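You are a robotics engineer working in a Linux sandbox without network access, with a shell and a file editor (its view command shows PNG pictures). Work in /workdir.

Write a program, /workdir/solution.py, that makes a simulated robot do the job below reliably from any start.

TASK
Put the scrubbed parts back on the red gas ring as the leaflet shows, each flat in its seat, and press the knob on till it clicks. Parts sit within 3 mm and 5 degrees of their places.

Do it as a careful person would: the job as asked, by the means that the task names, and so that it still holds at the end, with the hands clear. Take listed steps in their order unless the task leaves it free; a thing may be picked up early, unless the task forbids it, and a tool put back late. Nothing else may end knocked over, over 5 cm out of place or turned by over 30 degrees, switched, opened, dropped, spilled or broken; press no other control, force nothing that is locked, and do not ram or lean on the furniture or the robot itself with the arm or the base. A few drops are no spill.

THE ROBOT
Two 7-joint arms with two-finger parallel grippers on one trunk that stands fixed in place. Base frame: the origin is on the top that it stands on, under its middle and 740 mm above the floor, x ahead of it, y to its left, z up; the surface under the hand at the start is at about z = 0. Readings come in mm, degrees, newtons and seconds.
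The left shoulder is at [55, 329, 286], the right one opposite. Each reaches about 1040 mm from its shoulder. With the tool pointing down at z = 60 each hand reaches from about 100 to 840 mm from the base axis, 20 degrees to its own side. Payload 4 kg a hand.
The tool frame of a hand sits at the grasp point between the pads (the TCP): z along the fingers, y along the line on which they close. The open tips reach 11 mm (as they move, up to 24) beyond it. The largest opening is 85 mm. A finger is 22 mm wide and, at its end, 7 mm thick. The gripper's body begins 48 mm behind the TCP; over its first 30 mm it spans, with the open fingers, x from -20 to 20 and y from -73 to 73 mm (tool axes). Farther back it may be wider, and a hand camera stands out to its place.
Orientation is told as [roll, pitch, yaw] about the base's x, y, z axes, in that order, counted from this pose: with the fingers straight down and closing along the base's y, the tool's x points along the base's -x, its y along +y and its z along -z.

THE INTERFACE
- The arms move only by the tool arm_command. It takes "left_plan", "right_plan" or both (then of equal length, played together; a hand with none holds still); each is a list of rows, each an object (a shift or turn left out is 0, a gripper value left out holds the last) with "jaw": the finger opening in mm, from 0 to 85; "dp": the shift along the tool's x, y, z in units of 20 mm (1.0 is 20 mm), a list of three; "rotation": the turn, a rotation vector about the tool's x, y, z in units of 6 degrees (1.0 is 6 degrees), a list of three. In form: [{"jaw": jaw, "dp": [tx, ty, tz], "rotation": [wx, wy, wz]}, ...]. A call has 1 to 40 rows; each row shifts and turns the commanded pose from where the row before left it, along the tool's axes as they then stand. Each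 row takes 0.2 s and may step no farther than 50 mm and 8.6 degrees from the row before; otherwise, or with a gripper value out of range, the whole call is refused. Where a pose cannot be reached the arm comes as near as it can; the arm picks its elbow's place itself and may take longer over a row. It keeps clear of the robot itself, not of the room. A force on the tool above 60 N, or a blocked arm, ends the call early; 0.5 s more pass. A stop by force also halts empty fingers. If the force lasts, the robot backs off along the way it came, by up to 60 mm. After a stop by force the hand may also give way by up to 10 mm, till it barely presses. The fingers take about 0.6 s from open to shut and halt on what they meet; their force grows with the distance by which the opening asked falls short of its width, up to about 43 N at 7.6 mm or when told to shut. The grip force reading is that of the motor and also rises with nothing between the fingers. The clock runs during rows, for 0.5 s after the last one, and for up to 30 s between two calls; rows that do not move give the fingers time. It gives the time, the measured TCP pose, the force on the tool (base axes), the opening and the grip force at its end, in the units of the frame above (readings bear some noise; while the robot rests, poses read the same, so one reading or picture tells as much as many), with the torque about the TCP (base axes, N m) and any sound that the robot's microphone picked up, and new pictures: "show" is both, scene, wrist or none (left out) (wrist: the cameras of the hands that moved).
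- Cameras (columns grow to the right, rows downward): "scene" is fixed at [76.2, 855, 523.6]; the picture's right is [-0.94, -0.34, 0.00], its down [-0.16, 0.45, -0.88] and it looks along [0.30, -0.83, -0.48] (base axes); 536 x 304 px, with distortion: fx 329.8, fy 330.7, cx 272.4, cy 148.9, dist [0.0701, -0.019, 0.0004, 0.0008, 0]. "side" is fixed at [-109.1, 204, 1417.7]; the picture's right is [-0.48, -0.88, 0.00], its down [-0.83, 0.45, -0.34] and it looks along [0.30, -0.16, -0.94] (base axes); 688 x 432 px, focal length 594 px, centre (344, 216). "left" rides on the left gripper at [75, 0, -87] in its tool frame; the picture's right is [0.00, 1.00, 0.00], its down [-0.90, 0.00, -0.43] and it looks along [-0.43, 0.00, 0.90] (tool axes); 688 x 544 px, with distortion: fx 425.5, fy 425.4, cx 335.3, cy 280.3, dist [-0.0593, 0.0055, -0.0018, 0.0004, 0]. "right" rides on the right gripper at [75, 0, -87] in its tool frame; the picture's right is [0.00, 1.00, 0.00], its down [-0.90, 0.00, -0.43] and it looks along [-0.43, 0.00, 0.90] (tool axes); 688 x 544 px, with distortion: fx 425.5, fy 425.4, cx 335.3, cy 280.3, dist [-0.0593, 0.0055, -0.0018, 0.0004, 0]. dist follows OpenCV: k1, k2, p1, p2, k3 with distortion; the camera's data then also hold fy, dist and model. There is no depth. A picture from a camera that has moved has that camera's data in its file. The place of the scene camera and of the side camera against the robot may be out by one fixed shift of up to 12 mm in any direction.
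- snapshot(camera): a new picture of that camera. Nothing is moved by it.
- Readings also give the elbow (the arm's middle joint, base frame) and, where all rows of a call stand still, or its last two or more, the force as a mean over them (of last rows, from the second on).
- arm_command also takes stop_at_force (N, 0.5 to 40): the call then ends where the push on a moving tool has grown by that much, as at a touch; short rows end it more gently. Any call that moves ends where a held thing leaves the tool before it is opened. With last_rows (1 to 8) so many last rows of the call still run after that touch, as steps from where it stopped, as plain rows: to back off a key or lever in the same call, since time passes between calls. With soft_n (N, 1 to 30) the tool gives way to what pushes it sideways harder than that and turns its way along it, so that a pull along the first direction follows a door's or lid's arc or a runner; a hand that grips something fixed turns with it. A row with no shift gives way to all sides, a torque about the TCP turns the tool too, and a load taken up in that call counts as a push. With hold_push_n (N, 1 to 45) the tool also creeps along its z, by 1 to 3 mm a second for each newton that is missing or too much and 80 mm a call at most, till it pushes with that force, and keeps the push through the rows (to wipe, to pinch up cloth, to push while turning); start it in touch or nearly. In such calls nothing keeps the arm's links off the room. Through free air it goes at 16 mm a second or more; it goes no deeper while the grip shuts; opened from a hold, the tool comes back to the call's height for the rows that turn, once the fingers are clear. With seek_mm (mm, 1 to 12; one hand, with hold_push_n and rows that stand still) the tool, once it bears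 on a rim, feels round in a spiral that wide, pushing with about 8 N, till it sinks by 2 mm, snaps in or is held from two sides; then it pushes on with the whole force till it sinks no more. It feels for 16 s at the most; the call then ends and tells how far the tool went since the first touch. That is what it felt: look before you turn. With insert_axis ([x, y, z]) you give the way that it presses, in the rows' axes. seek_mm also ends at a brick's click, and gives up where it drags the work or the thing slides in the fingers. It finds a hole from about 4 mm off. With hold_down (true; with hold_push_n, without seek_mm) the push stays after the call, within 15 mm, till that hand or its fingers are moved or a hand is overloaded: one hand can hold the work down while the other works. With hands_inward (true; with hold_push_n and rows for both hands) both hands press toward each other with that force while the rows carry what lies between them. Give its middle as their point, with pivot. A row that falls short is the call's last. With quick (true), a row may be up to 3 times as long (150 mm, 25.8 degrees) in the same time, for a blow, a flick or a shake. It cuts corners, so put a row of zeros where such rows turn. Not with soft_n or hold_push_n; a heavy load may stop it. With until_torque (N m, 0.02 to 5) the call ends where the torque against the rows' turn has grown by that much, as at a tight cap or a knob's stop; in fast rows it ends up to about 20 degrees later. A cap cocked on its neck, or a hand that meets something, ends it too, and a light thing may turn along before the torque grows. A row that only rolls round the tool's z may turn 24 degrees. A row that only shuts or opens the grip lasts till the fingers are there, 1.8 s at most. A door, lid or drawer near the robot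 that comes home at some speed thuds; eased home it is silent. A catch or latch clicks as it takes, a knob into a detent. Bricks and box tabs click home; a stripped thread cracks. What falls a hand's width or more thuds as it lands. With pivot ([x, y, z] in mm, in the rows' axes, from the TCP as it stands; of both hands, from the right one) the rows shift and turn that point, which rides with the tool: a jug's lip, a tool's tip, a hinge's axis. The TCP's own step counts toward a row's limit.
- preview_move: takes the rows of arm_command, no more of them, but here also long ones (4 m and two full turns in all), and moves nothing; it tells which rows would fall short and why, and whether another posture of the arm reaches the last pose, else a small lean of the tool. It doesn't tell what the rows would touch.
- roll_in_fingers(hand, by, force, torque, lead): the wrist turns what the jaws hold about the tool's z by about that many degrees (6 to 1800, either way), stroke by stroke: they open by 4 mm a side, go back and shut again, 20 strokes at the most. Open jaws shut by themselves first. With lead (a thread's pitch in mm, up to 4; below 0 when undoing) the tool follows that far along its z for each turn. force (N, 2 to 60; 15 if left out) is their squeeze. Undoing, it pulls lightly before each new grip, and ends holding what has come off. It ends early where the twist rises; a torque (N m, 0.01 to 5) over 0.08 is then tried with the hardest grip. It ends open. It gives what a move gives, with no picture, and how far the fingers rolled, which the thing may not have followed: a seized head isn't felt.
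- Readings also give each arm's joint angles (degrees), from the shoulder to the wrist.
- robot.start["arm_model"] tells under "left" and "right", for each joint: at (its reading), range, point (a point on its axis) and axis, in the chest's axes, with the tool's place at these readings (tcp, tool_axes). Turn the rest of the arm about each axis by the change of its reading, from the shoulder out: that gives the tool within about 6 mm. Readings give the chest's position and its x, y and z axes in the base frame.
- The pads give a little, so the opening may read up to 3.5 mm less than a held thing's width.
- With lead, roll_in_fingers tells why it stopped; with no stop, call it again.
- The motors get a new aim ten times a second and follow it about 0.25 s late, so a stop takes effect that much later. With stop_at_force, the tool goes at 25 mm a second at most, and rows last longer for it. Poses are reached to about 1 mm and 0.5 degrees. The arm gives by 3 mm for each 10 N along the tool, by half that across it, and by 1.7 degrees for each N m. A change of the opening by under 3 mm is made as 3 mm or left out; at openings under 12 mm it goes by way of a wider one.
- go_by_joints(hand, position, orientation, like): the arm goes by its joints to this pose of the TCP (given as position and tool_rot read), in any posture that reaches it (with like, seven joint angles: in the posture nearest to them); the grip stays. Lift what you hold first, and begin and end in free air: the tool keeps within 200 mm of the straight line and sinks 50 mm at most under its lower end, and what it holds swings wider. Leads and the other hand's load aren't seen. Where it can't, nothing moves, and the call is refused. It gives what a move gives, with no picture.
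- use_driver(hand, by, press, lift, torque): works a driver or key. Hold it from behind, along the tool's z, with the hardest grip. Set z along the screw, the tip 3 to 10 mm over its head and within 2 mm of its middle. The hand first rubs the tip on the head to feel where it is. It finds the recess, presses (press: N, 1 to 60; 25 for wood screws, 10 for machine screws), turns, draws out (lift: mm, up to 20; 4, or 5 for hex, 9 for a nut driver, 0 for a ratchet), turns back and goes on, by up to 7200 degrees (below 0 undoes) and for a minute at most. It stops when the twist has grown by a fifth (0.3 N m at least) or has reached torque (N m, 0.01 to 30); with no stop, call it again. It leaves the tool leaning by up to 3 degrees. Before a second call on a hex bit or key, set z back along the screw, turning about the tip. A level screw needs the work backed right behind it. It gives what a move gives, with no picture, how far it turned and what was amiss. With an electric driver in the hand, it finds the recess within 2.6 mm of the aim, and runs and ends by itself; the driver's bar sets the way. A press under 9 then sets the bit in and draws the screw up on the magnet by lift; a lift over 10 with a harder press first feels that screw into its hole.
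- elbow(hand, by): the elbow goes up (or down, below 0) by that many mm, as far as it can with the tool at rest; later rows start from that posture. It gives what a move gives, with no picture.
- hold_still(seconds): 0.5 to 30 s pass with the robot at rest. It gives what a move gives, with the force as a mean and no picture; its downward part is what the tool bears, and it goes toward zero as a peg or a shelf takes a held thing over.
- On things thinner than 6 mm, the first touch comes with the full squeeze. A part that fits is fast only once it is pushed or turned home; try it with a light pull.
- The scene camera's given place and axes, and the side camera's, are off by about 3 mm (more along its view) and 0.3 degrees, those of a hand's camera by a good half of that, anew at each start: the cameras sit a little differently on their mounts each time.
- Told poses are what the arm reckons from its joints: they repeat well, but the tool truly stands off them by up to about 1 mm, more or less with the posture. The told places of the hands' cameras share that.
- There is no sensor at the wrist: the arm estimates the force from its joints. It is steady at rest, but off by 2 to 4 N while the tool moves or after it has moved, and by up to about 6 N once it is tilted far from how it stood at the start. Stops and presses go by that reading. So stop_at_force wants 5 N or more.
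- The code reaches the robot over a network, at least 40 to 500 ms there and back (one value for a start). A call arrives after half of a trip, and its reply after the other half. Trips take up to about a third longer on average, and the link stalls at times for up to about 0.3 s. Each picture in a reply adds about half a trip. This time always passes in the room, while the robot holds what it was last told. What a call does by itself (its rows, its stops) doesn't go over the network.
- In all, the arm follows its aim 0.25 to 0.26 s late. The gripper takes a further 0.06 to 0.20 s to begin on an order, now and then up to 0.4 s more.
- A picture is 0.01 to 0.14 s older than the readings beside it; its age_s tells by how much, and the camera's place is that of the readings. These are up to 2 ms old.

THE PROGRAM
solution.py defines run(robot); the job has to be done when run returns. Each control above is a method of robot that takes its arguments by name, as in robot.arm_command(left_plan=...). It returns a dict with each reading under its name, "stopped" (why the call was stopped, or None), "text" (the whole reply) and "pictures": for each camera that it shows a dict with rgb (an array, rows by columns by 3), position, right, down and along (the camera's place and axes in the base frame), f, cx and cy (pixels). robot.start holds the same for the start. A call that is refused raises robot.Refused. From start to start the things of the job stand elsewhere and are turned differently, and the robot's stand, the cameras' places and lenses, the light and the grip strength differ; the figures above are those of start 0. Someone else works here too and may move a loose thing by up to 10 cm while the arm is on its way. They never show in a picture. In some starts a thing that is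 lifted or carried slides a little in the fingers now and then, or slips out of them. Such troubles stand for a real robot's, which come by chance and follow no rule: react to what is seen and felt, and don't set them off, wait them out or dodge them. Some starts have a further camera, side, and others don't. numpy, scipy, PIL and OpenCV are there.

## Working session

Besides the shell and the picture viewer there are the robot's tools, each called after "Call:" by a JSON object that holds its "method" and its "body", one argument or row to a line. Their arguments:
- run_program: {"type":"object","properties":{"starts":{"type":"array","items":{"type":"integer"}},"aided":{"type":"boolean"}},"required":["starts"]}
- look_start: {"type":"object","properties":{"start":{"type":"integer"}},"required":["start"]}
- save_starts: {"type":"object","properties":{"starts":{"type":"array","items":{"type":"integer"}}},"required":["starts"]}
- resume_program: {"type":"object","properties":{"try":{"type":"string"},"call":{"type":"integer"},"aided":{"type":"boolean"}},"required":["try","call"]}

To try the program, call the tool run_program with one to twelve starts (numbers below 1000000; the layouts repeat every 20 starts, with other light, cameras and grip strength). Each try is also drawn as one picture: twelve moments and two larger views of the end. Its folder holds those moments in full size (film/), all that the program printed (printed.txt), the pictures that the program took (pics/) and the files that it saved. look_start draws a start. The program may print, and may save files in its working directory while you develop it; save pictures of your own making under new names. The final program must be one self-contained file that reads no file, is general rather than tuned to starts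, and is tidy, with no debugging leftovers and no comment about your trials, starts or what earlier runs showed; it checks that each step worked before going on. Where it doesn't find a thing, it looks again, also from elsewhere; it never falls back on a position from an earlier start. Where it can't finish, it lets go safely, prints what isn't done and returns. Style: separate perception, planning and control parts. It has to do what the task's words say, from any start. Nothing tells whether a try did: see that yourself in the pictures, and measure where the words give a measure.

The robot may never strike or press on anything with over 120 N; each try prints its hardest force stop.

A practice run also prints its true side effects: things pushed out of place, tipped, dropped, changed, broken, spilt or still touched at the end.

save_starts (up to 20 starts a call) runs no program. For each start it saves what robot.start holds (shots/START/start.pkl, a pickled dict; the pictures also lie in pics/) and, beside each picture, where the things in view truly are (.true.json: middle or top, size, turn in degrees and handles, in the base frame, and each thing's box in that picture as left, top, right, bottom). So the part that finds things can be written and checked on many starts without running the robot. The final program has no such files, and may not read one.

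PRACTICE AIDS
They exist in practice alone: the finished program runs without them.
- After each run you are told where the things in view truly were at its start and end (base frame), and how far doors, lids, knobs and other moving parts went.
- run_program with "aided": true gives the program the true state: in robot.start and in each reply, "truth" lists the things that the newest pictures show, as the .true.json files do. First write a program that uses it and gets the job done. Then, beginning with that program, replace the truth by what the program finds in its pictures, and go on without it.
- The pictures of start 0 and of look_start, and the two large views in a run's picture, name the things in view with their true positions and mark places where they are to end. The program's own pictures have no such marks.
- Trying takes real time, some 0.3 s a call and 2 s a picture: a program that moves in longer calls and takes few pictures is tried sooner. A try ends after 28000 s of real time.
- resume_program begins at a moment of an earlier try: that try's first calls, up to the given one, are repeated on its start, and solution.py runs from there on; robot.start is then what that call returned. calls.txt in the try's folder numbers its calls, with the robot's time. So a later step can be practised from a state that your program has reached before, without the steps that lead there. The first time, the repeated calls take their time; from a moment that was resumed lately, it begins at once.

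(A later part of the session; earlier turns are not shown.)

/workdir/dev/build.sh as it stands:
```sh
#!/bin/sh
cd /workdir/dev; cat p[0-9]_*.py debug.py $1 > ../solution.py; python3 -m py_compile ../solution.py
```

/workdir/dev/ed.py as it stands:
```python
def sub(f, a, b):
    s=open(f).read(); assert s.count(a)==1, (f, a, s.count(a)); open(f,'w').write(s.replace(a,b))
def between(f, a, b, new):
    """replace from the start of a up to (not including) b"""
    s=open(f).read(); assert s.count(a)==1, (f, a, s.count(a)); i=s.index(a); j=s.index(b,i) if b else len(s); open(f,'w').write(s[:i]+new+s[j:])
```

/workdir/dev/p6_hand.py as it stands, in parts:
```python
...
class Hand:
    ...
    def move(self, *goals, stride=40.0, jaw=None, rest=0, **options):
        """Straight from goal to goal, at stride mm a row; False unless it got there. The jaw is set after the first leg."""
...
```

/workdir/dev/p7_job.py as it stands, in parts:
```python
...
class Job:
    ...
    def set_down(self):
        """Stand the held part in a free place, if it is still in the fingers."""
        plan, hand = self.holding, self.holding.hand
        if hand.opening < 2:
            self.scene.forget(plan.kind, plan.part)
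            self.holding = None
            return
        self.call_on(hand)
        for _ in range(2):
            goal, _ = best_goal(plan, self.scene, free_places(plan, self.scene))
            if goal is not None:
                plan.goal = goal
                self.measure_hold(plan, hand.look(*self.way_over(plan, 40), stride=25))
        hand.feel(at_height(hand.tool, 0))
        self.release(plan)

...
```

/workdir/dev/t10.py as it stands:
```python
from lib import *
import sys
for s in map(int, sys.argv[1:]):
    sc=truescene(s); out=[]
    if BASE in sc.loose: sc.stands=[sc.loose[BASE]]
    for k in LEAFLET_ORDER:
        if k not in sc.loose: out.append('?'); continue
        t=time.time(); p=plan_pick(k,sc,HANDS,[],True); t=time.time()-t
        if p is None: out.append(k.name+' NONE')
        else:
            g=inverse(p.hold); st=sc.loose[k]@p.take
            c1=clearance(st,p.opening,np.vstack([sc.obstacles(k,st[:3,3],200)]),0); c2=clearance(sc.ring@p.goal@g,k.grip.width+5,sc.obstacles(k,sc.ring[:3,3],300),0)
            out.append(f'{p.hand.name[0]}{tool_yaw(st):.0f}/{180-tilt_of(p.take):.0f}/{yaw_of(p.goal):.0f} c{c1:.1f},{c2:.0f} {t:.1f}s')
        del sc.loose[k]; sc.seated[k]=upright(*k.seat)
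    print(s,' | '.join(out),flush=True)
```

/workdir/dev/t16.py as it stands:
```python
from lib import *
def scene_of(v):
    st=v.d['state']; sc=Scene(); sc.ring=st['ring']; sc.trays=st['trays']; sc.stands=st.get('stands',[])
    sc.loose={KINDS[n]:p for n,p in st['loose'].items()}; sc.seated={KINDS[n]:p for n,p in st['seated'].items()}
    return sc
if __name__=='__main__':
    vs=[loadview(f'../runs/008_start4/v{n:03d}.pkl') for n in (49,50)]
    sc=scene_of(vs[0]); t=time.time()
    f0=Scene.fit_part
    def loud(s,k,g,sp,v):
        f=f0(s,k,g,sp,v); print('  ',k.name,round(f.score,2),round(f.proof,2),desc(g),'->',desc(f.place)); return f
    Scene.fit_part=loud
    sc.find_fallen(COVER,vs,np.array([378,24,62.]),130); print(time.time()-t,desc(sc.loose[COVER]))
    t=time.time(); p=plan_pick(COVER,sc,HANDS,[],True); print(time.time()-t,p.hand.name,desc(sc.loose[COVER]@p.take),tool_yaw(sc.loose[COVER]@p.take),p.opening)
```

```bash
cd /workdir/dev; python3 - <<'EOF'
from ed import *
sub('p7_job.py','''        if hand.opening < 2:
''','''        hand.move(rest=2)
        if hand.opening < 2:
''')
EOF
./build.sh; (python3 t10.py 0 1 2 3 4 5 6 7 8 9 > /tmp/a.txt &  python3 t10.py 10 11 12 13 14 15 16 17 18 19 > /tmp/b.txt; wait); cat /tmp/a.txt /tmp/b.txt
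```

```text
0 l40/0/0 c14.4,6 0.4s | l20/10/0 c45.0,45 0.1s | r-86/0/0 c8.0,2 2.4s | r-76/0/0 c5.3,4 0.2s | l50/0/0 c45.0,3 0.0s | l50/0/0 c12.4,11 0.0s | r-76/0/0 c45.0,17 0.0s | l100/0/0 c7.0,45 0.3s | l40/0/0 c12.2,4 0.4s
1 l41/0/0 c14.2,6 0.5s | l26/15/0 c45.0,45 0.0s | r-16/10/0 c31.1,2 2.1s | r-96/0/0 c5.3,3 0.2s | l51/0/0 c45.0,3 0.0s | l51/0/0 c10.2,11 0.0s | r-81/0/0 c45.0,17 0.0s | l101/0/0 c5.4,45 0.3s | l36/0/0 c12.4,4 0.4s
2 l56/0/0 c21.0,11 0.6s | l56/15/0 c45.0,45 0.1s | r-46/0/0 c15.2,2 2.0s | r-101/3/0 c6.1,4 0.3s | l61/0/0 c45.0,3 0.0s | l116/0/0 c5.9,11 0.1s | r-76/0/0 c45.0,17 0.0s | l76/0/0 c19.6,45 0.3s | l141/0/0 c13.0,4 0.9s
3 l42/0/0 c14.6,6 0.5s | l22/10/0 c37.3,45 0.1s | r-69/3/0 c6.0,2 2.9s | r-89/0/0 c5.3,3 0.2s | l47/0/0 c45.0,3 0.0s | l47/0/0 c12.5,11 0.0s | r-79/0/0 c45.0,17 0.0s | l97/0/0 c6.7,45 0.3s | l37/0/0 c12.4,4 0.4s
4 l40/0/0 c14.3,6 0.3s | l20/5/0 c29.7,45 0.1s | r-58/0/0 c15.5,2 2.7s | r-123/6/0 c18.3,4 0.1s | l45/0/0 c45.0,3 0.0s | l50/0/0 c10.2,11 0.0s | r-88/0/0 c45.0,17 0.0s | l80/0/0 c19.4,45 0.3s | l35/0/0 c12.3,4 0.5s
5 l44/0/0 c14.0,6 0.4s | l24/10/0 c45.0,45 0.1s | r-72/3/0 c5.4,2 3.8s | r-117/3/0 c16.4,4 0.3s | l49/0/0 c45.0,3 0.0s | l54/0/0 c10.4,11 0.0s | r-82/0/0 c45.0,17 0.0s | l99/0/0 c6.8,45 0.3s | l39/0/0 c12.3,4 0.4s
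6 l39/0/0 c14.7,6 0.5s | l24/15/0 c45.0,45 0.1s | r-51/5/0 c13.1,2 2.3s | r-81/0/0 c5.0,4 0.2s | l49/0/0 c45.0,3 0.0s | l49/0/0 c10.2,11 0.0s | r-81/0/0 c45.0,17 0.0s | l94/0/0 c6.0,45 0.3s | l34/0/0 c12.2,4 0.5s
7 l55/0/0 c20.7,7 0.5s | l50/15/0 c45.0,45 0.1s | r9/0/0 c6.1,2 1.6s | r-81/0/0 c5.0,3 0.2s | l60/0/0 c45.0,3 0.0s | l120/0/0 c5.8,11 0.1s | r-76/0/0 c45.0,17 0.0s | l80/0/0 c19.4,45 0.3s | l145/0/0 c12.3,4 0.4s
8 l41/0/0 c16.8,6 0.6s | l26/15/0 c45.0,45 0.1s | r-50/5/0 c13.2,2 3.4s | r-105/0/0 c7.7,4 0.2s | l46/0/0 c45.0,3 0.0s | l46/0/0 c9.4,11 0.0s | r-80/0/0 c45.0,17 0.0s | l91/0/0 c6.9,45 0.3s | l31/0/0 c11.9,4 0.6s
9 l38/0/0 c14.2,6 0.4s | l23/10/0 c45.0,45 0.1s | r-28/10/0 c30.2,2 3.1s | r-88/0/0 c5.3,3 0.2s | l48/0/0 c45.0,3 0.0s | l48/0/0 c10.6,11 0.0s | r-78/0/0 c45.0,17 0.0s | l78/0/0 c19.4,45 0.2s | l33/0/0 c45.0,4 0.4s
10 l55/0/0 c20.5,7 0.3s | l50/10/0 c45.0,45 0.0s | r2/0/0 c6.3,2 2.0s | r-33/6/0 c7.4,3 0.2s | l60/0/0 c45.0,3 0.0s | l60/0/0 c6.1,11 0.1s | r-83/0/0 c45.0,17 0.0s | l80/0/0 c19.4,45 0.3s | l145/0/0 c12.4,4 0.5s
11 l43/0/0 c14.1,6 0.4s | l28/15/0 c45.0,45 0.1s | r-16/10/0 c8.0,2 3.1s | r-116/3/0 c17.6,4 0.3s | l53/0/0 c45.0,3 0.0s | l53/0/0 c10.3,11 0.0s | r-81/0/0 c45.0,17 0.0s | l98/0/0 c6.0,45 0.3s | l38/0/0 c12.4,4 0.4s
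12 l44/0/0 c16.6,6 1.1s | l24/25/0 c45.0,45 0.1s | r-6/10/0 c5.1,2 2.8s | cover ring NONE | l59/0/0 c45.0,3 0.0s | l59/0/0 c6.1,11 0.0s | r-81/0/0 c45.0,17 0.0s | l94/10/0 c6.5,45 0.6s | l64/0/-30 c20.9,4 0.6s
13 l47/0/0 c17.2,6 0.4s | l37/10/0 c45.0,45 0.1s | r-67/0/0 c7.7,2 2.6s | r-82/0/0 c5.2,3 0.2s | l52/0/0 c45.0,3 0.0s | l57/0/0 c8.4,11 0.0s | r-77/0/0 c45.0,17 0.0s | l82/0/0 c19.4,45 0.3s | l37/0/0 c12.4,4 0.7s
14 l43/0/0 c21.0,6 0.6s | l28/15/0 c45.0,45 0.1s | r-70/3/0 c6.4,2 3.4s | r-95/0/0 c5.3,3 0.2s | l48/0/0 c45.0,3 0.0s | l48/0/0 c7.8,11 0.0s | r-80/0/0 c45.0,17 0.0s | l88/0/0 c6.6,45 0.3s | l53/0/-30 c19.0,7 0.7s
15 l36/0/0 c13.6,6 0.5s | l21/10/0 c32.6,45 0.1s | r-66/0/0 c8.2,2 2.5s | r-76/0/0 c5.3,4 0.2s | l46/0/0 c45.0,3 0.0s | l46/0/0 c12.4,11 0.0s | r-76/0/0 c45.0,17 0.0s | l96/0/0 c6.7,45 0.3s | l36/0/0 c12.3,4 0.5s
16 l42/0/0 c20.9,6 0.5s | l32/15/0 c45.0,45 0.1s | r-19/10/0 c9.8,2 4.0s | r-119/6/0 c18.1,4 0.2s | l47/0/0 c45.0,3 0.0s | l52/0/0 c5.7,11 0.0s | r-84/0/0 c45.0,17 0.0s | l72/0/0 c20.2,45 0.2s | l57/0/-30 c20.7,4 0.6s
17 l50/0/0 c20.9,6 1.0s | l20/20/0 c45.0,45 0.1s | r-7/10/0 c6.1,2 4.5s | cover ring NONE | l55/0/0 c45.0,3 0.0s | l60/0/0 c6.1,11 0.0s | r-82/0/0 c45.0,17 0.0s | l90/3/0 c10.1,45 0.5s | l60/0/-30 c19.0,7 0.6s
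18 l58/0/0 c21.1,7 0.9s | l43/20/0 c45.0,45 0.1s | r-15/0/0 c8.2,2 2.4s | r-105/6/0 c5.1,4 0.1s | l63/0/0 c45.0,3 0.0s | l63/0/0 c6.2,11 0.1s | r-80/0/0 c45.0,17 0.0s | l98/0/0 c6.8,45 0.4s | l148/0/0 c12.3,4 0.8s
19 l42/0/0 c16.4,6 0.4s | l27/15/0 c45.0,45 0.1s | r-69/3/0 c5.6,2 3.4s | r-89/0/0 c5.3,3 0.2s | l47/0/0 c45.0,3 0.0s | l52/0/0 c8.9,11 0.0s | r-79/0/0 c45.0,17 0.0s | l92/0/0 c6.9,45 0.2s | l32/0/0 c13.0,4 0.7s
```

```bash
cd /workdir/dev; python3 t16.py 2>&1 | tail -30; cat t17.py | head -40; echo ------; cat t19.py; echo -----; cat t20.py; echo ----; cat t18.py
```

```text
   cover ring 0.68 0.64 [397.81  51.25  92.93] yaw 0.30 tilt 36.71 -> [397.81  51.25  92.98] yaw 0.30 tilt 36.74
   cover ring 0.28 0.26 [356.    14.   106.16] yaw 0.00 tilt 38.00 -> [357.17  17.45 112.12] yaw 0.38 tilt 33.58
   cover ring 0.22 0.21 [360.    38.   122.16] yaw 0.00 tilt 38.00 -> [358.99  43.01 123.31] yaw 0.44 tilt 38.96
   cover ring 0.24 0.23 [352.    10.    94.16] yaw 0.00 tilt 38.00 -> [348.27   8.69  92.72] yaw 0.01 tilt 42.41
   cover ring 0.21 0.19 [336.    26.   102.92] yaw 0.00 tilt 128.00 -> [335.55  22.7  102.83] yaw 11.12 tilt 137.92
   cover ring 0.27 0.25 [340.    26.   118.92] yaw 0.00 tilt 128.00 -> [342.61  24.31 124.38] yaw -0.81 tilt 135.02
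   cover ring 0.21 0.2 [332.    22.    90.92] yaw 0.00 tilt 128.00 -> [325.13  25.85  89.88] yaw 2.10 tilt 125.50
   cover ring 0.43 0.34 [408.    46.    50.92] yaw 0.00 tilt 128.00 -> [411.54  47.91  50.19] yaw -6.62 tilt 119.19
   cover ring 0.43 0.34 [411.54  47.91  50.19] yaw -6.62 tilt 119.19 -> [411.74  48.04  50.05] yaw -6.48 tilt 118.74
   cover ring 0.26 0.24 [352.    26.   130.61] yaw 0.00 tilt 52.00 -> [354.68  22.93 127.44] yaw 0.68 tilt 44.72
   cover ring 0.26 0.24 [348.    26.   114.61] yaw 0.00 tilt 52.00 -> [354.25  24.39 115.07] yaw -0.35 tilt 41.61
   cover ring 0.69 0.65 [400.    54.    98.59] yaw 0.00 tilt 52.00 -> [397.81  51.26  93.02] yaw -1.00 tilt 36.74
   cover ring 0.69 0.65 [397.81  51.26  93.02] yaw -1.00 tilt 36.74 -> [397.81  51.26  92.96] yaw -1.00 tilt 36.70
   cover ring 0.18 0.19 [380.    46.   130.59] yaw 0.00 tilt 52.00 -> [370.74  42.36 126.74] yaw 0.09 tilt 55.43
   cover ring 0.35 0.33 [420.   -34.    56.41] yaw 0.00 tilt 110.00 -> [418.27 -31.63  57.74] yaw -0.19 tilt 103.11
   cover ring 0.33 0.3 [418.27 -31.63  57.74] yaw -0.19 tilt 103.11 -> [415.68 -30.19  58.52] yaw -1.73 tilt 98.17
   cover ring 0.63 0.35 [504.     6.   100.44] yaw 0.00 tilt 110.00 -> [504.37   4.39 104.55] yaw -0.32 tilt 118.79
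   cover ring 0.61 0.34 [504.37   4.39 104.55] yaw -0.32 tilt 118.79 -> [504.33   4.   104.59] yaw -0.37 tilt 118.80
   cover ring 0.22 0.23 [320.    74.    92.41] yaw 0.00 tilt 110.00 -> [319.65  73.22  91.86] yaw -1.10 tilt 103.82
   cover ring 0.23 0.21 [348.    46.    76.43] yaw 0.00 tilt 110.00 -> [345.92  48.86  79.11] yaw -0.15 tilt 111.98
   cover ring 0.57 0.27 [500.     6.    90.04] yaw 0.00 tilt 70.00 -> [499.87   1.51  91.91] yaw -0.14 tilt 61.02
   cover ring 0.23 0.22 [336.    50.    54.04] yaw 0.00 tilt 70.00 -> [335.31  51.52  56.51] yaw 2.47 tilt 67.44
   cover ring 0.42 0.26 [504.    18.    90.04] yaw 0.00 tilt 70.00 -> [506.91  18.34  91.99] yaw 0.10 tilt 61.66
   cover ring 0.17 0.17 [328.    22.    74.04] yaw 0.00 tilt 70.00 -> [330.66  21.45  78.11] yaw 0.91 tilt 57.73
   cover ring 0.25 0.26 [312.    66.    76.97] yaw 0.00 tilt 90.00 -> [315.01  65.01  76.55] yaw 4.05 tilt 93.72
   cover ring 0.28 0.19 [272.   -22.    76.99] yaw 0.00 tilt 90.00 -> [266.92 -19.75  77.72] yaw 1.73 tilt 97.58
   cover ring 0.25 0.23 [352.    78.    56.97] yaw 0.00 tilt 90.00 -> [352.34  78.6   57.55] yaw -5.41 tilt 81.15
   cover ring 0.27 0.26 [328.    54.    56.99] yaw 0.00 tilt 90.00 -> [331.8   49.81  61.28] yaw 0.25 tilt 77.22
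28.923243522644043 [397.81  51.26  92.96] yaw -0.05 tilt 36.70
1.1621849536895752 left [381.53  43.17 137.76] yaw -27.39 tilt 146.25 127.9275629933856 29.5
from t16 import *
vs=[loadview(f'../runs/008_start4/v{n:03d}.pkl') for n in (49,50)]
sc=scene_of(vs[0]); rests=[v.without(sc.bodies(COVER)) for v in vs]
best=None
for d in range(0,360,20):
    R=turn(heading(d)*37); g=pose(np.array([400,53,97])-R[:,2]*5,R)
    f=sc.fit_part(COVER,g,(2,2,5,5),vs)
    if best is None or f.proof>best.proof: best=f
print(best.score,best.proof,desc(best.place), apply(best.place,COVER.shape.skin)[:,2].min())
for v in rests:
    print('true vote',votes_for(COVER.shape,v,best.place,np.zeros((1,3)),2.5))
    att=[shifted(l,UP*lv) for l in ways_to_lie(COVER,ASKEW) for lv in np.arange(3,103,20)]
    for g in scan(COVER.shape,[v],(378,24),130,att,count=12,blur=2.5): print('  ',desc(g),votes_for(COVER.shape,v,g,np.zeros((1,3)),2.5))
ims=[draw(v,[(COVER.shape,best.place)],sc.bodies(COVER),pad=60,size=600) for v in vs]
ims+=[cv2.cvtColor((np.linalg.norm(v.grain(2.5),axis=2)*255).clip(0,255).astype(np.uint8),cv2.COLOR_GRAY2BGR)[::-1,::-1] for v in rests]
mont(ims,2,1,flip=False,gam=1)
------
from t16 import *
ims=[]
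for n,T in ((137,upright(380.8,19.4,132.1,-5.7)),(141,upright(380.57,19.5,132.2,-4.4)),(132,upright(379.27,19.46,160.5,-.54)),(139,upright(380.8,19.5,131.8,-5.5))):
    v=loadview(f'../runs/010_start14/v{n:03d}.pkl')
    T=fit_shape(TRIVET.shape,T,(1,1,1,.5,.5,1),[v]).place
    for z in (16,22):
      row=[]
      for q in QUARTERS:
        X,Y=np.meshgrid(np.arange(40,58,.125),np.arange(-16,16,.125))
        P=apply(T@upright(0,0,0,q),np.stack([X.ravel(),Y.ravel(),np.full(X.size,z)],1))
        im=sample(v.raw,v.project(P).reshape(*X.shape,2))[:,:,::-1].copy()
        for y in range(-15,16,5): cv2.line(im,(0,(y+16)*8),(8,(y+16)*8),(0,0,255),1)
        for x in range(40,58,5): cv2.line(im,((x-40)*8,0),((x-40)*8,8),(0,0,255),1)
        ims.append(im)
mont(ims,8,1.3,gam=.8,flip=False)
-----
from t16 import *
ims=[]
for n,T in ((18,pose((364.49,13.8,98.39),turn(np.array([3.9,3.07,0])))),(19,upright(368.55,14.27,82.5)),(20,upright(368.4,13.1,62))):
    v=loadview(f'../runs/010_start11/v{n:03d}.pkl')
    f=fit_shape(DISH.shape,T,(1,1,1,1,1,0),[v]); print(f.score,f.proof,desc(f.place))
    ims.append(draw(v,[(DISH.shape,f.place)],size=900))
v=loadview(f'../runs/010_start11/v016.pkl'); ims.append(draw(v,[(DISH.shape,upright(423.94,299.29,3.66))],size=900))
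mont(ims,2,1,flip=False,gam=1)
----
from t16 import *
import sys
def truth_all(vs):
    T={}
    for v in vs: T.update(truths(v))
    return T
for run in sys.argv[1:]:
    for ns in ((7,8),(14,15)):
        vs=[loadview(f'../runs/{run}/v{n:03d}.pkl') for n in ns]; T=truth_all(vs)
        sc=scene_of(vs[0]); sc.loose={}; sc.stands=[]
        side=1 if vs[0].d['hand']=='left' else -1
        centre=sc.ring[:3,3]+(-15,side*320,0); sc.find_tray(vs,centre)
        out=[]
        for k in LEAFLET_ORDER:
            if k.name in T and gap_between(T[k.name],pose(centre))<230:
                f=sc.fit_part(k,T[k.name],(2,.7,.3,3),vs)
                tints=[v.tint(k.shape,f.place,nearby(sc.bodies(k),f.place)) for v in vs]
                out.append(f'{k.name[-6:]} {f.score:.2f} y{np.median([t[0] for t in tints]):.2f} b{np.median([t[1] for t in tints]):.2f}')
        print(run,' | '.join(out),flush=True)
```

Call:
{"method": "run_program", "body": {
  "starts": [12,17,11,16,15,14],
  "aided": true
}}

```text
start 12: the program ran to its end; ended at 944 s after 370 calls; force stops 0; side effects: none; picture: runs/011_start12/film.png
truly, at the start (base frame, mm): gas ring middle [325.0, 68.0, 40.0], turned -93.0 degrees; drip dish middle [377.0, 337.0, 11.0], turned -91.0 degrees; burner base middle [199.0, 314.0, 22.0], turned -91.0 degrees; large crown middle [203.0, -215.0, 13.0], turned -81.0 degrees; cover ring middle [222.0, -339.0, 9.0], turned -81.0 degrees; small crown middle [426.0, 460.0, 17.0], turned -91.0 degrees; burner cap middle [361.0, 460.0, 9.0], turned -91.0 degrees; pan support middle [388.0, -253.0, 42.0], turned -81.0 degrees; pot trivet middle [215.0, 432.0, 12.0], turned -91.0 degrees; control knob middle [304.0, 461.0, 14.0], turned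 -91.0 degrees; gas ring leaflet middle [599.0, 36.0, 133.0], turned -90.0 degrees; burner tray middle [300.0, 373.0, 9.0], turned -91.0 degrees; trivet tray middle [317.0, -264.0, 7.0], turned -81.0 degrees
truly, at the end (base frame, mm): gas ring middle [325.0, 68.0, 40.0], turned -93.0 degrees; drip dish middle [340.0, 68.0, 69.0], turned -92.0 degrees; burner base middle [339.0, 67.0, 84.0], turned -136.0 degrees; large crown middle [340.0, 67.0, 94.0], turned -94.0 degrees; cover ring middle [340.0, 68.0, 104.0], turned -92.0 degrees; small crown middle [339.0, 67.0, 105.0], turned -95.0 degrees; burner cap middle [340.0, 66.0, 118.0], turned -94.0 degrees; pan support middle [340.0, 67.0, 100.0], turned -93.0 degrees; pot trivet middle [340.0, 67.0, 140.0], turned -93.0 degrees; control knob middle [209.0, 74.0, 72.0], turned 1.0 degrees; orange cloth middle [313.0, -520.0, 26.0], its own corners [[387.0, -557.0, 3.0], [304.0, -473.0, 3.0], [216.0, -465.0, 3.0], [312.0, -644.0, 3.0]], 28% lying open; burner tray middle [289.0, 378.0, 9.0], turned -94.0 degrees; trivet tray middle [317.0, -264.0, 7.0], turned -81.0 degrees; soap box middle [180.0, -690.0, 17.0], turned -86.0 degrees; steel wool box middle [90.0, -690.0, 20.0], turned -93.0 degrees
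Setback: stopped in row 6 (left hand): the held thing left the tool; the commanded pose is now the measured one
Setback: the fingers got no hold of the burner base
Setback: the fingers got no hold of the burner base
Setback: the fingers got no hold of the burner base
Setback: the fingers got no hold of the burner base
Setback: the fingers got no hold of the burner base
Setback: the fingers got no hold of the burner base
Setback: the small crown isn't where it was
Setback: the burner cap isn't where it was
Setback: the control knob isn't where it was
Setback: the control knob won't go into its seat
All parts are seated and the knob has clicked on.

start 17: the program ran to its end; ended at 421 s after 173 calls; force stops 0; side effects: none; picture: runs/011_start17/film.png
truly, at the start (base frame, mm): gas ring middle [310.0, 50.0, 40.0], turned -90.0 degrees; drip dish middle [398.0, 325.0, 11.0], turned -90.0 degrees; burner base middle [220.0, 300.0, 22.0], turned -90.0 degrees; large crown middle [208.0, -209.0, 13.0], turned -82.0 degrees; cover ring middle [225.0, -333.0, 9.0], turned -82.0 degrees; small crown middle [445.0, 448.0, 17.0], turned -90.0 degrees; burner cap middle [380.0, 448.0, 9.0], turned -90.0 degrees; pan support middle [393.0, -250.0, 42.0], turned -82.0 degrees; pot trivet middle [235.0, 418.0, 12.0], turned -90.0 degrees; control knob middle [323.0, 448.0, 14.0], turned -90.0 degrees; gas ring leaflet middle [599.0, 36.0, 133.0], turned -90.0 degrees; burner tray middle [320.0, 360.0, 9.0], turned -90.0 degrees; trivet tray middle [321.0, -259.0, 7.0], turned -82.0 degrees
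truly, at the end (base frame, mm): gas ring middle [310.0, 50.0, 40.0], turned -90.0 degrees; drip dish middle [324.0, 49.0, 69.0], turned -90.0 degrees; burner base middle [324.0, 50.0, 84.0], turned -90.0 degrees; large crown middle [324.0, 51.0, 94.0], turned -87.0 degrees; cover ring middle [324.0, 51.0, 104.0], turned 0.0 degrees; small crown middle [325.0, 50.0, 105.0], turned -91.0 degrees; burner cap middle [325.0, 50.0, 118.0], turned -89.0 degrees; pan support middle [324.0, 49.0, 100.0], turned -90.0 degrees; pot trivet middle [325.0, 49.0, 140.0], turned -89.0 degrees; control knob middle [194.0, 50.0, 72.0], turned -116.0 degrees; orange cloth middle [313.0, -520.0, 26.0], its own corners [[387.0, -557.0, 3.0], [304.0, -473.0, 3.0], [216.0, -465.0, 3.0], [312.0, -644.0, 3.0]], 28% lying open; burner tray middle [320.0, 360.0, 9.0], turned -90.0 degrees; soap box middle [180.0, -690.0, 17.0], turned -86.0 degrees; trivet tray middle [321.0, -259.0, 7.0], turned -82.0 degrees; steel wool box middle [90.0, -690.0, 20.0], turned -93.0 degrees
Setback: the pot trivet isn't where it was
All parts are seated and the knob has clicked on.

start 11: the program ran to its end; ended at 415 s after 177 calls; force stops 0; side effects: none; picture: runs/011_start11/film.png
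truly, at the start (base frame, mm): gas ring middle [354.0, 13.0, 40.0], turned -87.0 degrees; drip dish middle [424.0, 300.0, 11.0], turned -87.0 degrees; burner base middle [248.0, 265.0, 22.0], turned -87.0 degrees; large crown middle [235.0, -264.0, 13.0], turned -81.0 degrees; cover ring middle [254.0, -388.0, 9.0], turned -81.0 degrees; small crown middle [464.0, 425.0, 17.0], turned -87.0 degrees; burner cap middle [399.0, 421.0, 9.0], turned -87.0 degrees; pan support middle [419.0, -301.0, 42.0], turned -81.0 degrees; pot trivet middle [256.0, 384.0, 12.0], turned -87.0 degrees; control knob middle [342.0, 418.0, 14.0], turned -87.0 degrees; gas ring leaflet middle [649.0, -14.0, 133.0], turned -90.0 degrees; burner tray middle [344.0, 330.0, 9.0], turned -87.0 degrees; trivet tray middle [348.0, -312.0, 7.0], turned -81.0 degrees
truly, at the end (base frame, mm): gas ring middle [354.0, 13.0, 40.0], turned -87.0 degrees; drip dish middle [369.0, 13.0, 69.0], turned -87.0 degrees; burner base middle [369.0, 14.0, 84.0], turned -86.0 degrees; large crown middle [369.0, 15.0, 94.0], turned -54.0 degrees; cover ring middle [369.0, 14.0, 104.0], turned -87.0 degrees; small crown middle [369.0, 14.0, 105.0], turned -87.0 degrees; burner cap middle [369.0, 14.0, 118.0], turned -86.0 degrees; pan support middle [368.0, 14.0, 100.0], turned -86.0 degrees; pot trivet middle [369.0, 15.0, 140.0], turned 94.0 degrees; control knob middle [239.0, 7.0, 72.0], turned -87.0 degrees; orange cloth middle [363.0, -570.0, 26.0], its own corners [[437.0, -607.0, 3.0], [354.0, -523.0, 3.0], [266.0, -515.0, 3.0], [362.0, -694.0, 3.0]], 28% lying open; burner tray middle [345.0, 330.0, 9.0], turned -87.0 degrees; trivet tray middle [348.0, -312.0, 7.0], turned -81.0 degrees; soap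 box middle [230.0, -740.0, 17.0], turned -86.0 degrees; steel wool box middle [140.0, -740.0, 20.0], turned -93.0 degrees
All parts are seated and the knob has clicked on.

start 16: the program ran to its end; ended at 410 s after 168 calls; force stops 0; side effects: none; picture: runs/011_start16/film.png
truly, at the start (base frame, mm): gas ring middle [349.0, 13.0, 40.0], turned -92.0 degrees; drip dish middle [425.0, 295.0, 11.0], turned -98.0 degrees; burner base middle [245.0, 294.0, 22.0], turned -98.0 degrees; large crown middle [233.0, -250.0, 13.0], turned -84.0 degrees; cover ring middle [247.0, -374.0, 9.0], turned -84.0 degrees; small crown middle [488.0, 411.0, 17.0], turned -98.0 degrees; burner cap middle [424.0, 419.0, 9.0], turned -98.0 degrees; pan support middle [417.0, -294.0, 42.0], turned -84.0 degrees; pot trivet middle [276.0, 409.0, 12.0], turned -98.0 degrees; control knob middle [368.0, 427.0, 14.0], turned -98.0 degrees; burner tray middle [353.0, 340.0, 9.0], turned -98.0 degrees; gas ring leaflet middle [649.0, -14.0, 133.0], turned -90.0 degrees; trivet tray middle [345.0, -302.0, 7.0], turned -84.0 degrees; door lever middle [772.0, 812.0, 281.0], turned to -0.0 degrees (shut 0.0, open 40.0)
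truly, at the end (base frame, mm): gas ring middle [349.0, 13.0, 40.0], turned -92.0 degrees; drip dish middle [362.0, 13.0, 69.0], turned -89.0 degrees; burner base middle [363.0, 13.0, 84.0], turned -92.0 degrees; large crown middle [363.0, 13.0, 94.0], turned -89.0 degrees; cover ring middle [364.0, 13.0, 104.0], turned -92.0 degrees; small crown middle [363.0, 13.0, 105.0], turned -94.0 degrees; burner cap middle [362.0, 12.0, 118.0], turned -92.0 degrees; pan support middle [363.0, 14.0, 100.0], turned -92.0 degrees; pot trivet middle [363.0, 13.0, 140.0], turned -91.0 degrees; control knob middle [233.0, 17.0, 72.0], turned -118.0 degrees; orange cloth middle [363.0, -570.0, 26.0], its own corners [[437.0, -607.0, 3.0], [354.0, -523.0, 3.0], [266.0, -515.0, 3.0], [362.0, -694.0, 3.0]], 28% lying open; burner tray middle [353.0, 340.0, 9.0], turned -98.0 degrees; trivet tray middle [345.0, -302.0, 7.0], turned -84.0 degrees; soap box middle [230.0, -740.0, 17.0], turned -86.0 degrees; steel wool box middle [140.0, -740.0, 20.0], turned -93.0 degrees
truly, parts that move: door lever turns from 0 (shut) to 40 (open) degrees: -0 at the start, -0 to -0 on the way, -0 at the end
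Setback: stopped in row 4 (left hand): the held thing left the tool; the commanded pose is now the measured one
Setback: the pot trivet isn't where it was
All parts are seated and the knob has clicked on.

start 15: the program ran to its end; ended at 371 s after 151 calls; force stops 0; side effects: none; picture: runs/011_start15/film.png
truly, at the start (base frame, mm): gas ring middle [384.0, 19.0, 40.0], turned -89.0 degrees; drip dish middle [437.0, 268.0, 11.0], turned -89.0 degrees; burner base middle [260.0, 240.0, 22.0], turned -89.0 degrees; large crown middle [266.0, -268.0, 13.0], turned -76.0 degrees; cover ring middle [296.0, -389.0, 9.0], turned -76.0 degrees; small crown middle [483.0, 391.0, 17.0], turned -89.0 degrees; burner cap middle [418.0, 390.0, 9.0], turned -89.0 degrees; pan support middle [454.0, -288.0, 42.0], turned -76.0 degrees; pot trivet middle [273.0, 358.0, 12.0], turned -89.0 degrees; control knob middle [361.0, 389.0, 14.0], turned -89.0 degrees; burner tray middle [359.0, 301.0, 9.0], turned -89.0 degrees; gas ring leaflet middle [649.0, -14.0, 133.0], turned -90.0 degrees; trivet tray middle [384.0, -305.0, 7.0], turned -76.0 degrees
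truly, at the end (base frame, mm): gas ring middle [384.0, 19.0, 40.0], turned -89.0 degrees; drip dish middle [398.0, 18.0, 69.0], turned -89.0 degrees; burner base middle [398.0, 18.0, 84.0], turned -89.0 degrees; large crown middle [398.0, 18.0, 94.0], turned -87.0 degrees; cover ring middle [398.0, 17.0, 104.0], turned -89.0 degrees; small crown middle [398.0, 18.0, 105.0], turned -89.0 degrees; burner cap middle [398.0, 19.0, 118.0], turned -94.0 degrees; pan support middle [398.0, 19.0, 100.0], turned -89.0 degrees; pot trivet middle [399.0, 19.0, 140.0], turned -89.0 degrees; control knob middle [268.0, 18.0, 72.0], turned -89.0 degrees; orange cloth middle [363.0, -570.0, 26.0], its own corners [[437.0, -607.0, 3.0], [354.0, -523.0, 3.0], [266.0, -515.0, 3.0], [362.0, -694.0, 3.0]], 28% lying open; trivet tray middle [384.0, -305.0, 7.0], turned -76.0 degrees; burner tray middle [359.0, 301.0, 9.0], turned -89.0 degrees; soap box middle [230.0, -740.0, 17.0], turned -86.0 degrees; steel wool box middle [140.0, -740.0, 20.0], turned -93.0 degrees; polish tin middle [50.0, -750.0, 16.0], turned -90.0 degrees
All parts are seated and the knob has clicked on.

start 14: the program ran to its end; ended at 394 s after 148 calls; force stops 0; side effects: none; picture: runs/011_start14/film.png
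truly, at the start (base frame, mm): gas ring middle [366.0, 18.0, 40.0], turned -92.0 degrees; drip dish middle [419.0, 285.0, 11.0], turned -97.0 degrees; burner base middle [239.0, 283.0, 22.0], turned -97.0 degrees; large crown middle [243.0, -260.0, 13.0], turned -80.0 degrees; cover ring middle [265.0, -383.0, 9.0], turned -80.0 degrees; small crown middle [481.0, 401.0, 17.0], turned -97.0 degrees; burner cap middle [416.0, 410.0, 9.0], turned -97.0 degrees; pan support middle [429.0, -293.0, 42.0], turned -80.0 degrees; pot trivet middle [269.0, 398.0, 12.0], turned -97.0 degrees; control knob middle [360.0, 417.0, 14.0], turned -97.0 degrees; gas ring leaflet middle [649.0, -14.0, 133.0], turned -90.0 degrees; burner tray middle [346.0, 330.0, 9.0], turned -97.0 degrees; trivet tray middle [358.0, -306.0, 7.0], turned -80.0 degrees
truly, at the end (base frame, mm): gas ring middle [366.0, 18.0, 40.0], turned -92.0 degrees; drip dish middle [380.0, 18.0, 69.0], turned -92.0 degrees; burner base middle [381.0, 17.0, 84.0], turned -92.0 degrees; large crown middle [380.0, 18.0, 94.0], turned -59.0 degrees; cover ring middle [380.0, 19.0, 104.0], turned -93.0 degrees; small crown middle [381.0, 18.0, 105.0], turned -92.0 degrees; burner cap middle [381.0, 17.0, 118.0], turned -91.0 degrees; pan support middle [380.0, 18.0, 100.0], turned -92.0 degrees; pot trivet middle [381.0, 18.0, 140.0], turned -92.0 degrees; control knob middle [250.0, 22.0, 72.0], turned -119.0 degrees; orange cloth middle [363.0, -570.0, 26.0], its own corners [[437.0, -607.0, 3.0], [354.0, -523.0, 3.0], [266.0, -515.0, 3.0], [362.0, -694.0, 3.0]], 28% lying open; burner tray middle [346.0, 330.0, 9.0], turned -97.0 degrees; trivet tray middle [358.0, -306.0, 7.0], turned -80.0 degrees; soap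 box middle [230.0, -740.0, 17.0], turned -86.0 degrees; steel wool box middle [140.0, -740.0, 20.0], turned -93.0 degrees; polish tin middle [50.0, -750.0, 16.0], turned -90.0 degrees
All parts are seated and the knob has clicked on.
```

```bash
cd /workdir/runs/011_start12; grep -n -E "^==|PLAN|BOOK|PRINT" log.txt | head -120
```

```text
1:== prepare
22:== survey right
36:  BOOK pan support [ 389.29 -253.04    3.66] yaw 8.72 tilt 0.27
37:  BOOK cover ring [ 223.12 -339.29    3.  ] yaw -2.78 tilt 0.17
38:  BOOK large crown [ 204.23 -215.51    2.52] yaw -2.78 tilt 0.10
55:== survey left
74:  BOOK control knob [304.09 460.71   3.51] yaw -2.70 tilt 0.09
75:  BOOK drip dish [377.93 337.19   3.49] yaw -2.70 tilt 0.09
76:  BOOK pot trivet [215.63 431.71   3.1 ] yaw -0.45 tilt 0.06
77:  BOOK burner cap [361.16 460.59   2.98] yaw -2.70 tilt 0.07
78:  BOOK burner base [199.59 313.83   3.44] yaw -2.70 tilt 0.13
79:  BOOK small crown [425.9  459.46   3.62] yaw -2.70 tilt 0.07
80:== install drip dish
81:PLAN drip dish left part [377.93 337.19   3.49] yaw -0.51 tilt 0.09 tool yaw 44 slant 0 lean 0 open 19.5 True 1.1s
95:== lower drip dish
106:== release drip dish
114:== install burner base
115:PLAN burner base left part [199.59 313.83   3.44] yaw -0.51 tilt 0.13 tool yaw 24 slant 25 lean 25 open 41.0 True 0.1s
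125:PRINT Setback: stopped in row 6 (left hand): the held thing left the tool; the commanded pose is now the measured one
126:== set_down
128:== search burner base
144:  BOOK burner base [198.53 315.06  37.86] yaw 125.07 tilt 177.25
145:== inspect
160:== install burner base
161:PLAN burner base NONE True
162:== put_aside burner base
163:PLAN burner base left part [198.53 315.06  37.86] yaw -0.51 tilt 177.25 tool yaw 36 slant 29 lean 150 open 37.0 False 0.0s
174:PRINT Setback: the fingers got no hold of the burner base
175:== search burner base
194:  BOOK burner base [197.45 316.12  37.45] yaw 138.68 tilt 177.50
195:== inspect
211:== install burner base
212:PLAN burner base NONE True
213:== put_aside burner base
214:PLAN burner base left part [197.45 316.12  37.45] yaw -0.51 tilt 177.50 tool yaw 139 slant 28 lean 150 open 37.0 False 0.0s
225:PRINT Setback: the fingers got no hold of the burner base
226:== search burner base
245:  BOOK burner base [197.76 316.14  37.98] yaw 142.03 tilt 177.09
246:== inspect
262:== install burner base
263:PLAN burner base NONE True
264:== put_aside burner base
265:PLAN burner base left part [197.76 316.14  37.98] yaw -0.51 tilt 177.09 tool yaw 173 slant 27 lean 150 open 37.0 False 0.0s
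276:PRINT Setback: the fingers got no hold of the burner base
277:== search burner base
296:  BOOK burner base [197.77 316.17  37.88] yaw 143.16 tilt 177.09
297:== inspect
313:== install burner base
314:PLAN burner base NONE True
315:== put_aside burner base
316:PLAN burner base left part [197.77 316.17  37.88] yaw -0.51 tilt 177.09 tool yaw -156 slant 28 lean 150 open 37.0 False 0.1s
327:PRINT Setback: the fingers got no hold of the burner base
328:== search burner base
346:  BOOK burner base [198.27 314.83  37.72] yaw 142.03 tilt 177.29
347:== inspect
363:== install burner base
364:PLAN burner base NONE True
365:== put_aside burner base
366:PLAN burner base left part [198.27 314.83  37.72] yaw -0.51 tilt 177.29 tool yaw 18 slant 22 lean 155 open 37.0 False 0.0s
377:PRINT Setback: the fingers got no hold of the burner base
378:== search burner base
392:  BOOK pot trivet [212.76 440.88   3.14] yaw -1.68 tilt 0.19
398:  BOOK burner base [192.29 326.16  37.66] yaw 130.45 tilt 177.26
399:== inspect
415:== install burner base
416:PLAN burner base NONE True
417:== put_aside burner base
418:PLAN burner base left part [192.29 326.16  37.66] yaw -0.51 tilt 177.26 tool yaw 80 slant 23 lean 155 open 37.0 False 0.0s
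429:PRINT Setback: the fingers got no hold of the burner base
430:== search burner base
470:  BOOK burner base [182.63 326.45   3.38] yaw 0.01 tilt 0.23
471:== inspect
487:== install burner base
488:PLAN burner base left part [182.63 326.45   3.38] yaw -0.51 tilt 0.23 tool yaw 34 slant 30 lean 30 open 41.0 True 0.1s
501:== lower burner base
512:== release burner base
520:== install large crown
521:PLAN large crown right part [ 204.23 -215.51    2.52] yaw 8.62 tilt 0.10 tool yaw -6 slant 10 lean 10 open 27.0 True 2.4s
535:== lower large crown
546:== release large crown
554:== install cover ring
555:PLAN cover ring NONE True
556:== put_aside cover ring
557:PLAN cover ring right part [ 223.12 -339.29    3.  ] yaw 8.62 tilt 0.17 tool yaw -111 slant 10 lean 10 open 29.5 False 0.1s
566:== set_down
575:== release cover ring
581:== inspect
601:== install cover ring
602:PLAN cover ring left part [289.43 313.7    4.16] yaw -45.17 tilt 0.43 tool yaw 70 slant 0 lean 0 open 29.5 True 0.3s
616:== lower cover ring
637:== release cover ring
645:== install small crown
646:PLAN small crown left part [425.9  459.46   3.62] yaw -0.51 tilt 0.07 tool yaw 54 slant 0 lean 0 open 45.0 True 0.0s
651:  BOOK small crown [417.33 460.58   3.57] yaw -2.70 tilt 0.02
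652:PRINT Setback: the small crown isn't where it was
653:== install small crown
654:PLAN small crown left part [417.33 460.58   3.57] yaw -0.51 tilt 0.02 tool yaw 54 slant 0 lean 0 open 45.0 True 0.0s
667:== lower small crown
678:== release small crown
686:== install burner cap
687:PLAN burner cap left part [361.16 460.59   2.98] yaw -0.51 tilt 0.07 tool yaw 59 slant 0 lean 0 open 50.0 True 0.1s
693:  BOOK burner cap [352.1  464.3    2.98] yaw -2.70 tilt 0.01
694:PRINT Setback: the burner cap isn't where it was
695:== install burner cap
696:PLAN burner cap left part [352.1  464.3    2.98] yaw -0.51 tilt 0.01 tool yaw 49 slant 0 lean 0 open 50.0 True 0.1s
709:== lower burner cap
720:== release burner cap
728:== install pan support
729:PLAN pan support right part [ 389.29 -253.04    3.66] yaw 8.72 tilt 0.27 tool yaw -81 slant 0 lean 0 open 18.5 True 0.0s
743:== lower pan support
754:== release pan support
762:== install pot trivet
763:PLAN pot trivet left part [205.37 442.05   3.19] yaw -2.94 tilt 0.25 tool yaw 97 slant 10 lean 10 open 20.0 True 0.5s
777:== lower pot trivet
788:== release pot trivet
796:== install control knob
797:PLAN control knob left part [304.09 460.71   3.51] yaw -0.51 tilt 0.09 tool yaw 64 slant 0 lean 0 open 47.0 True 0.4s
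801:PRINT Setback: the control knob isn't where it was
802:== install control knob
803:PLAN control knob left part [298.53 465.17   3.39] yaw -0.51 tilt 0.22 tool yaw 64 slant 0 lean 0 open 47.0 True 0.5s
```

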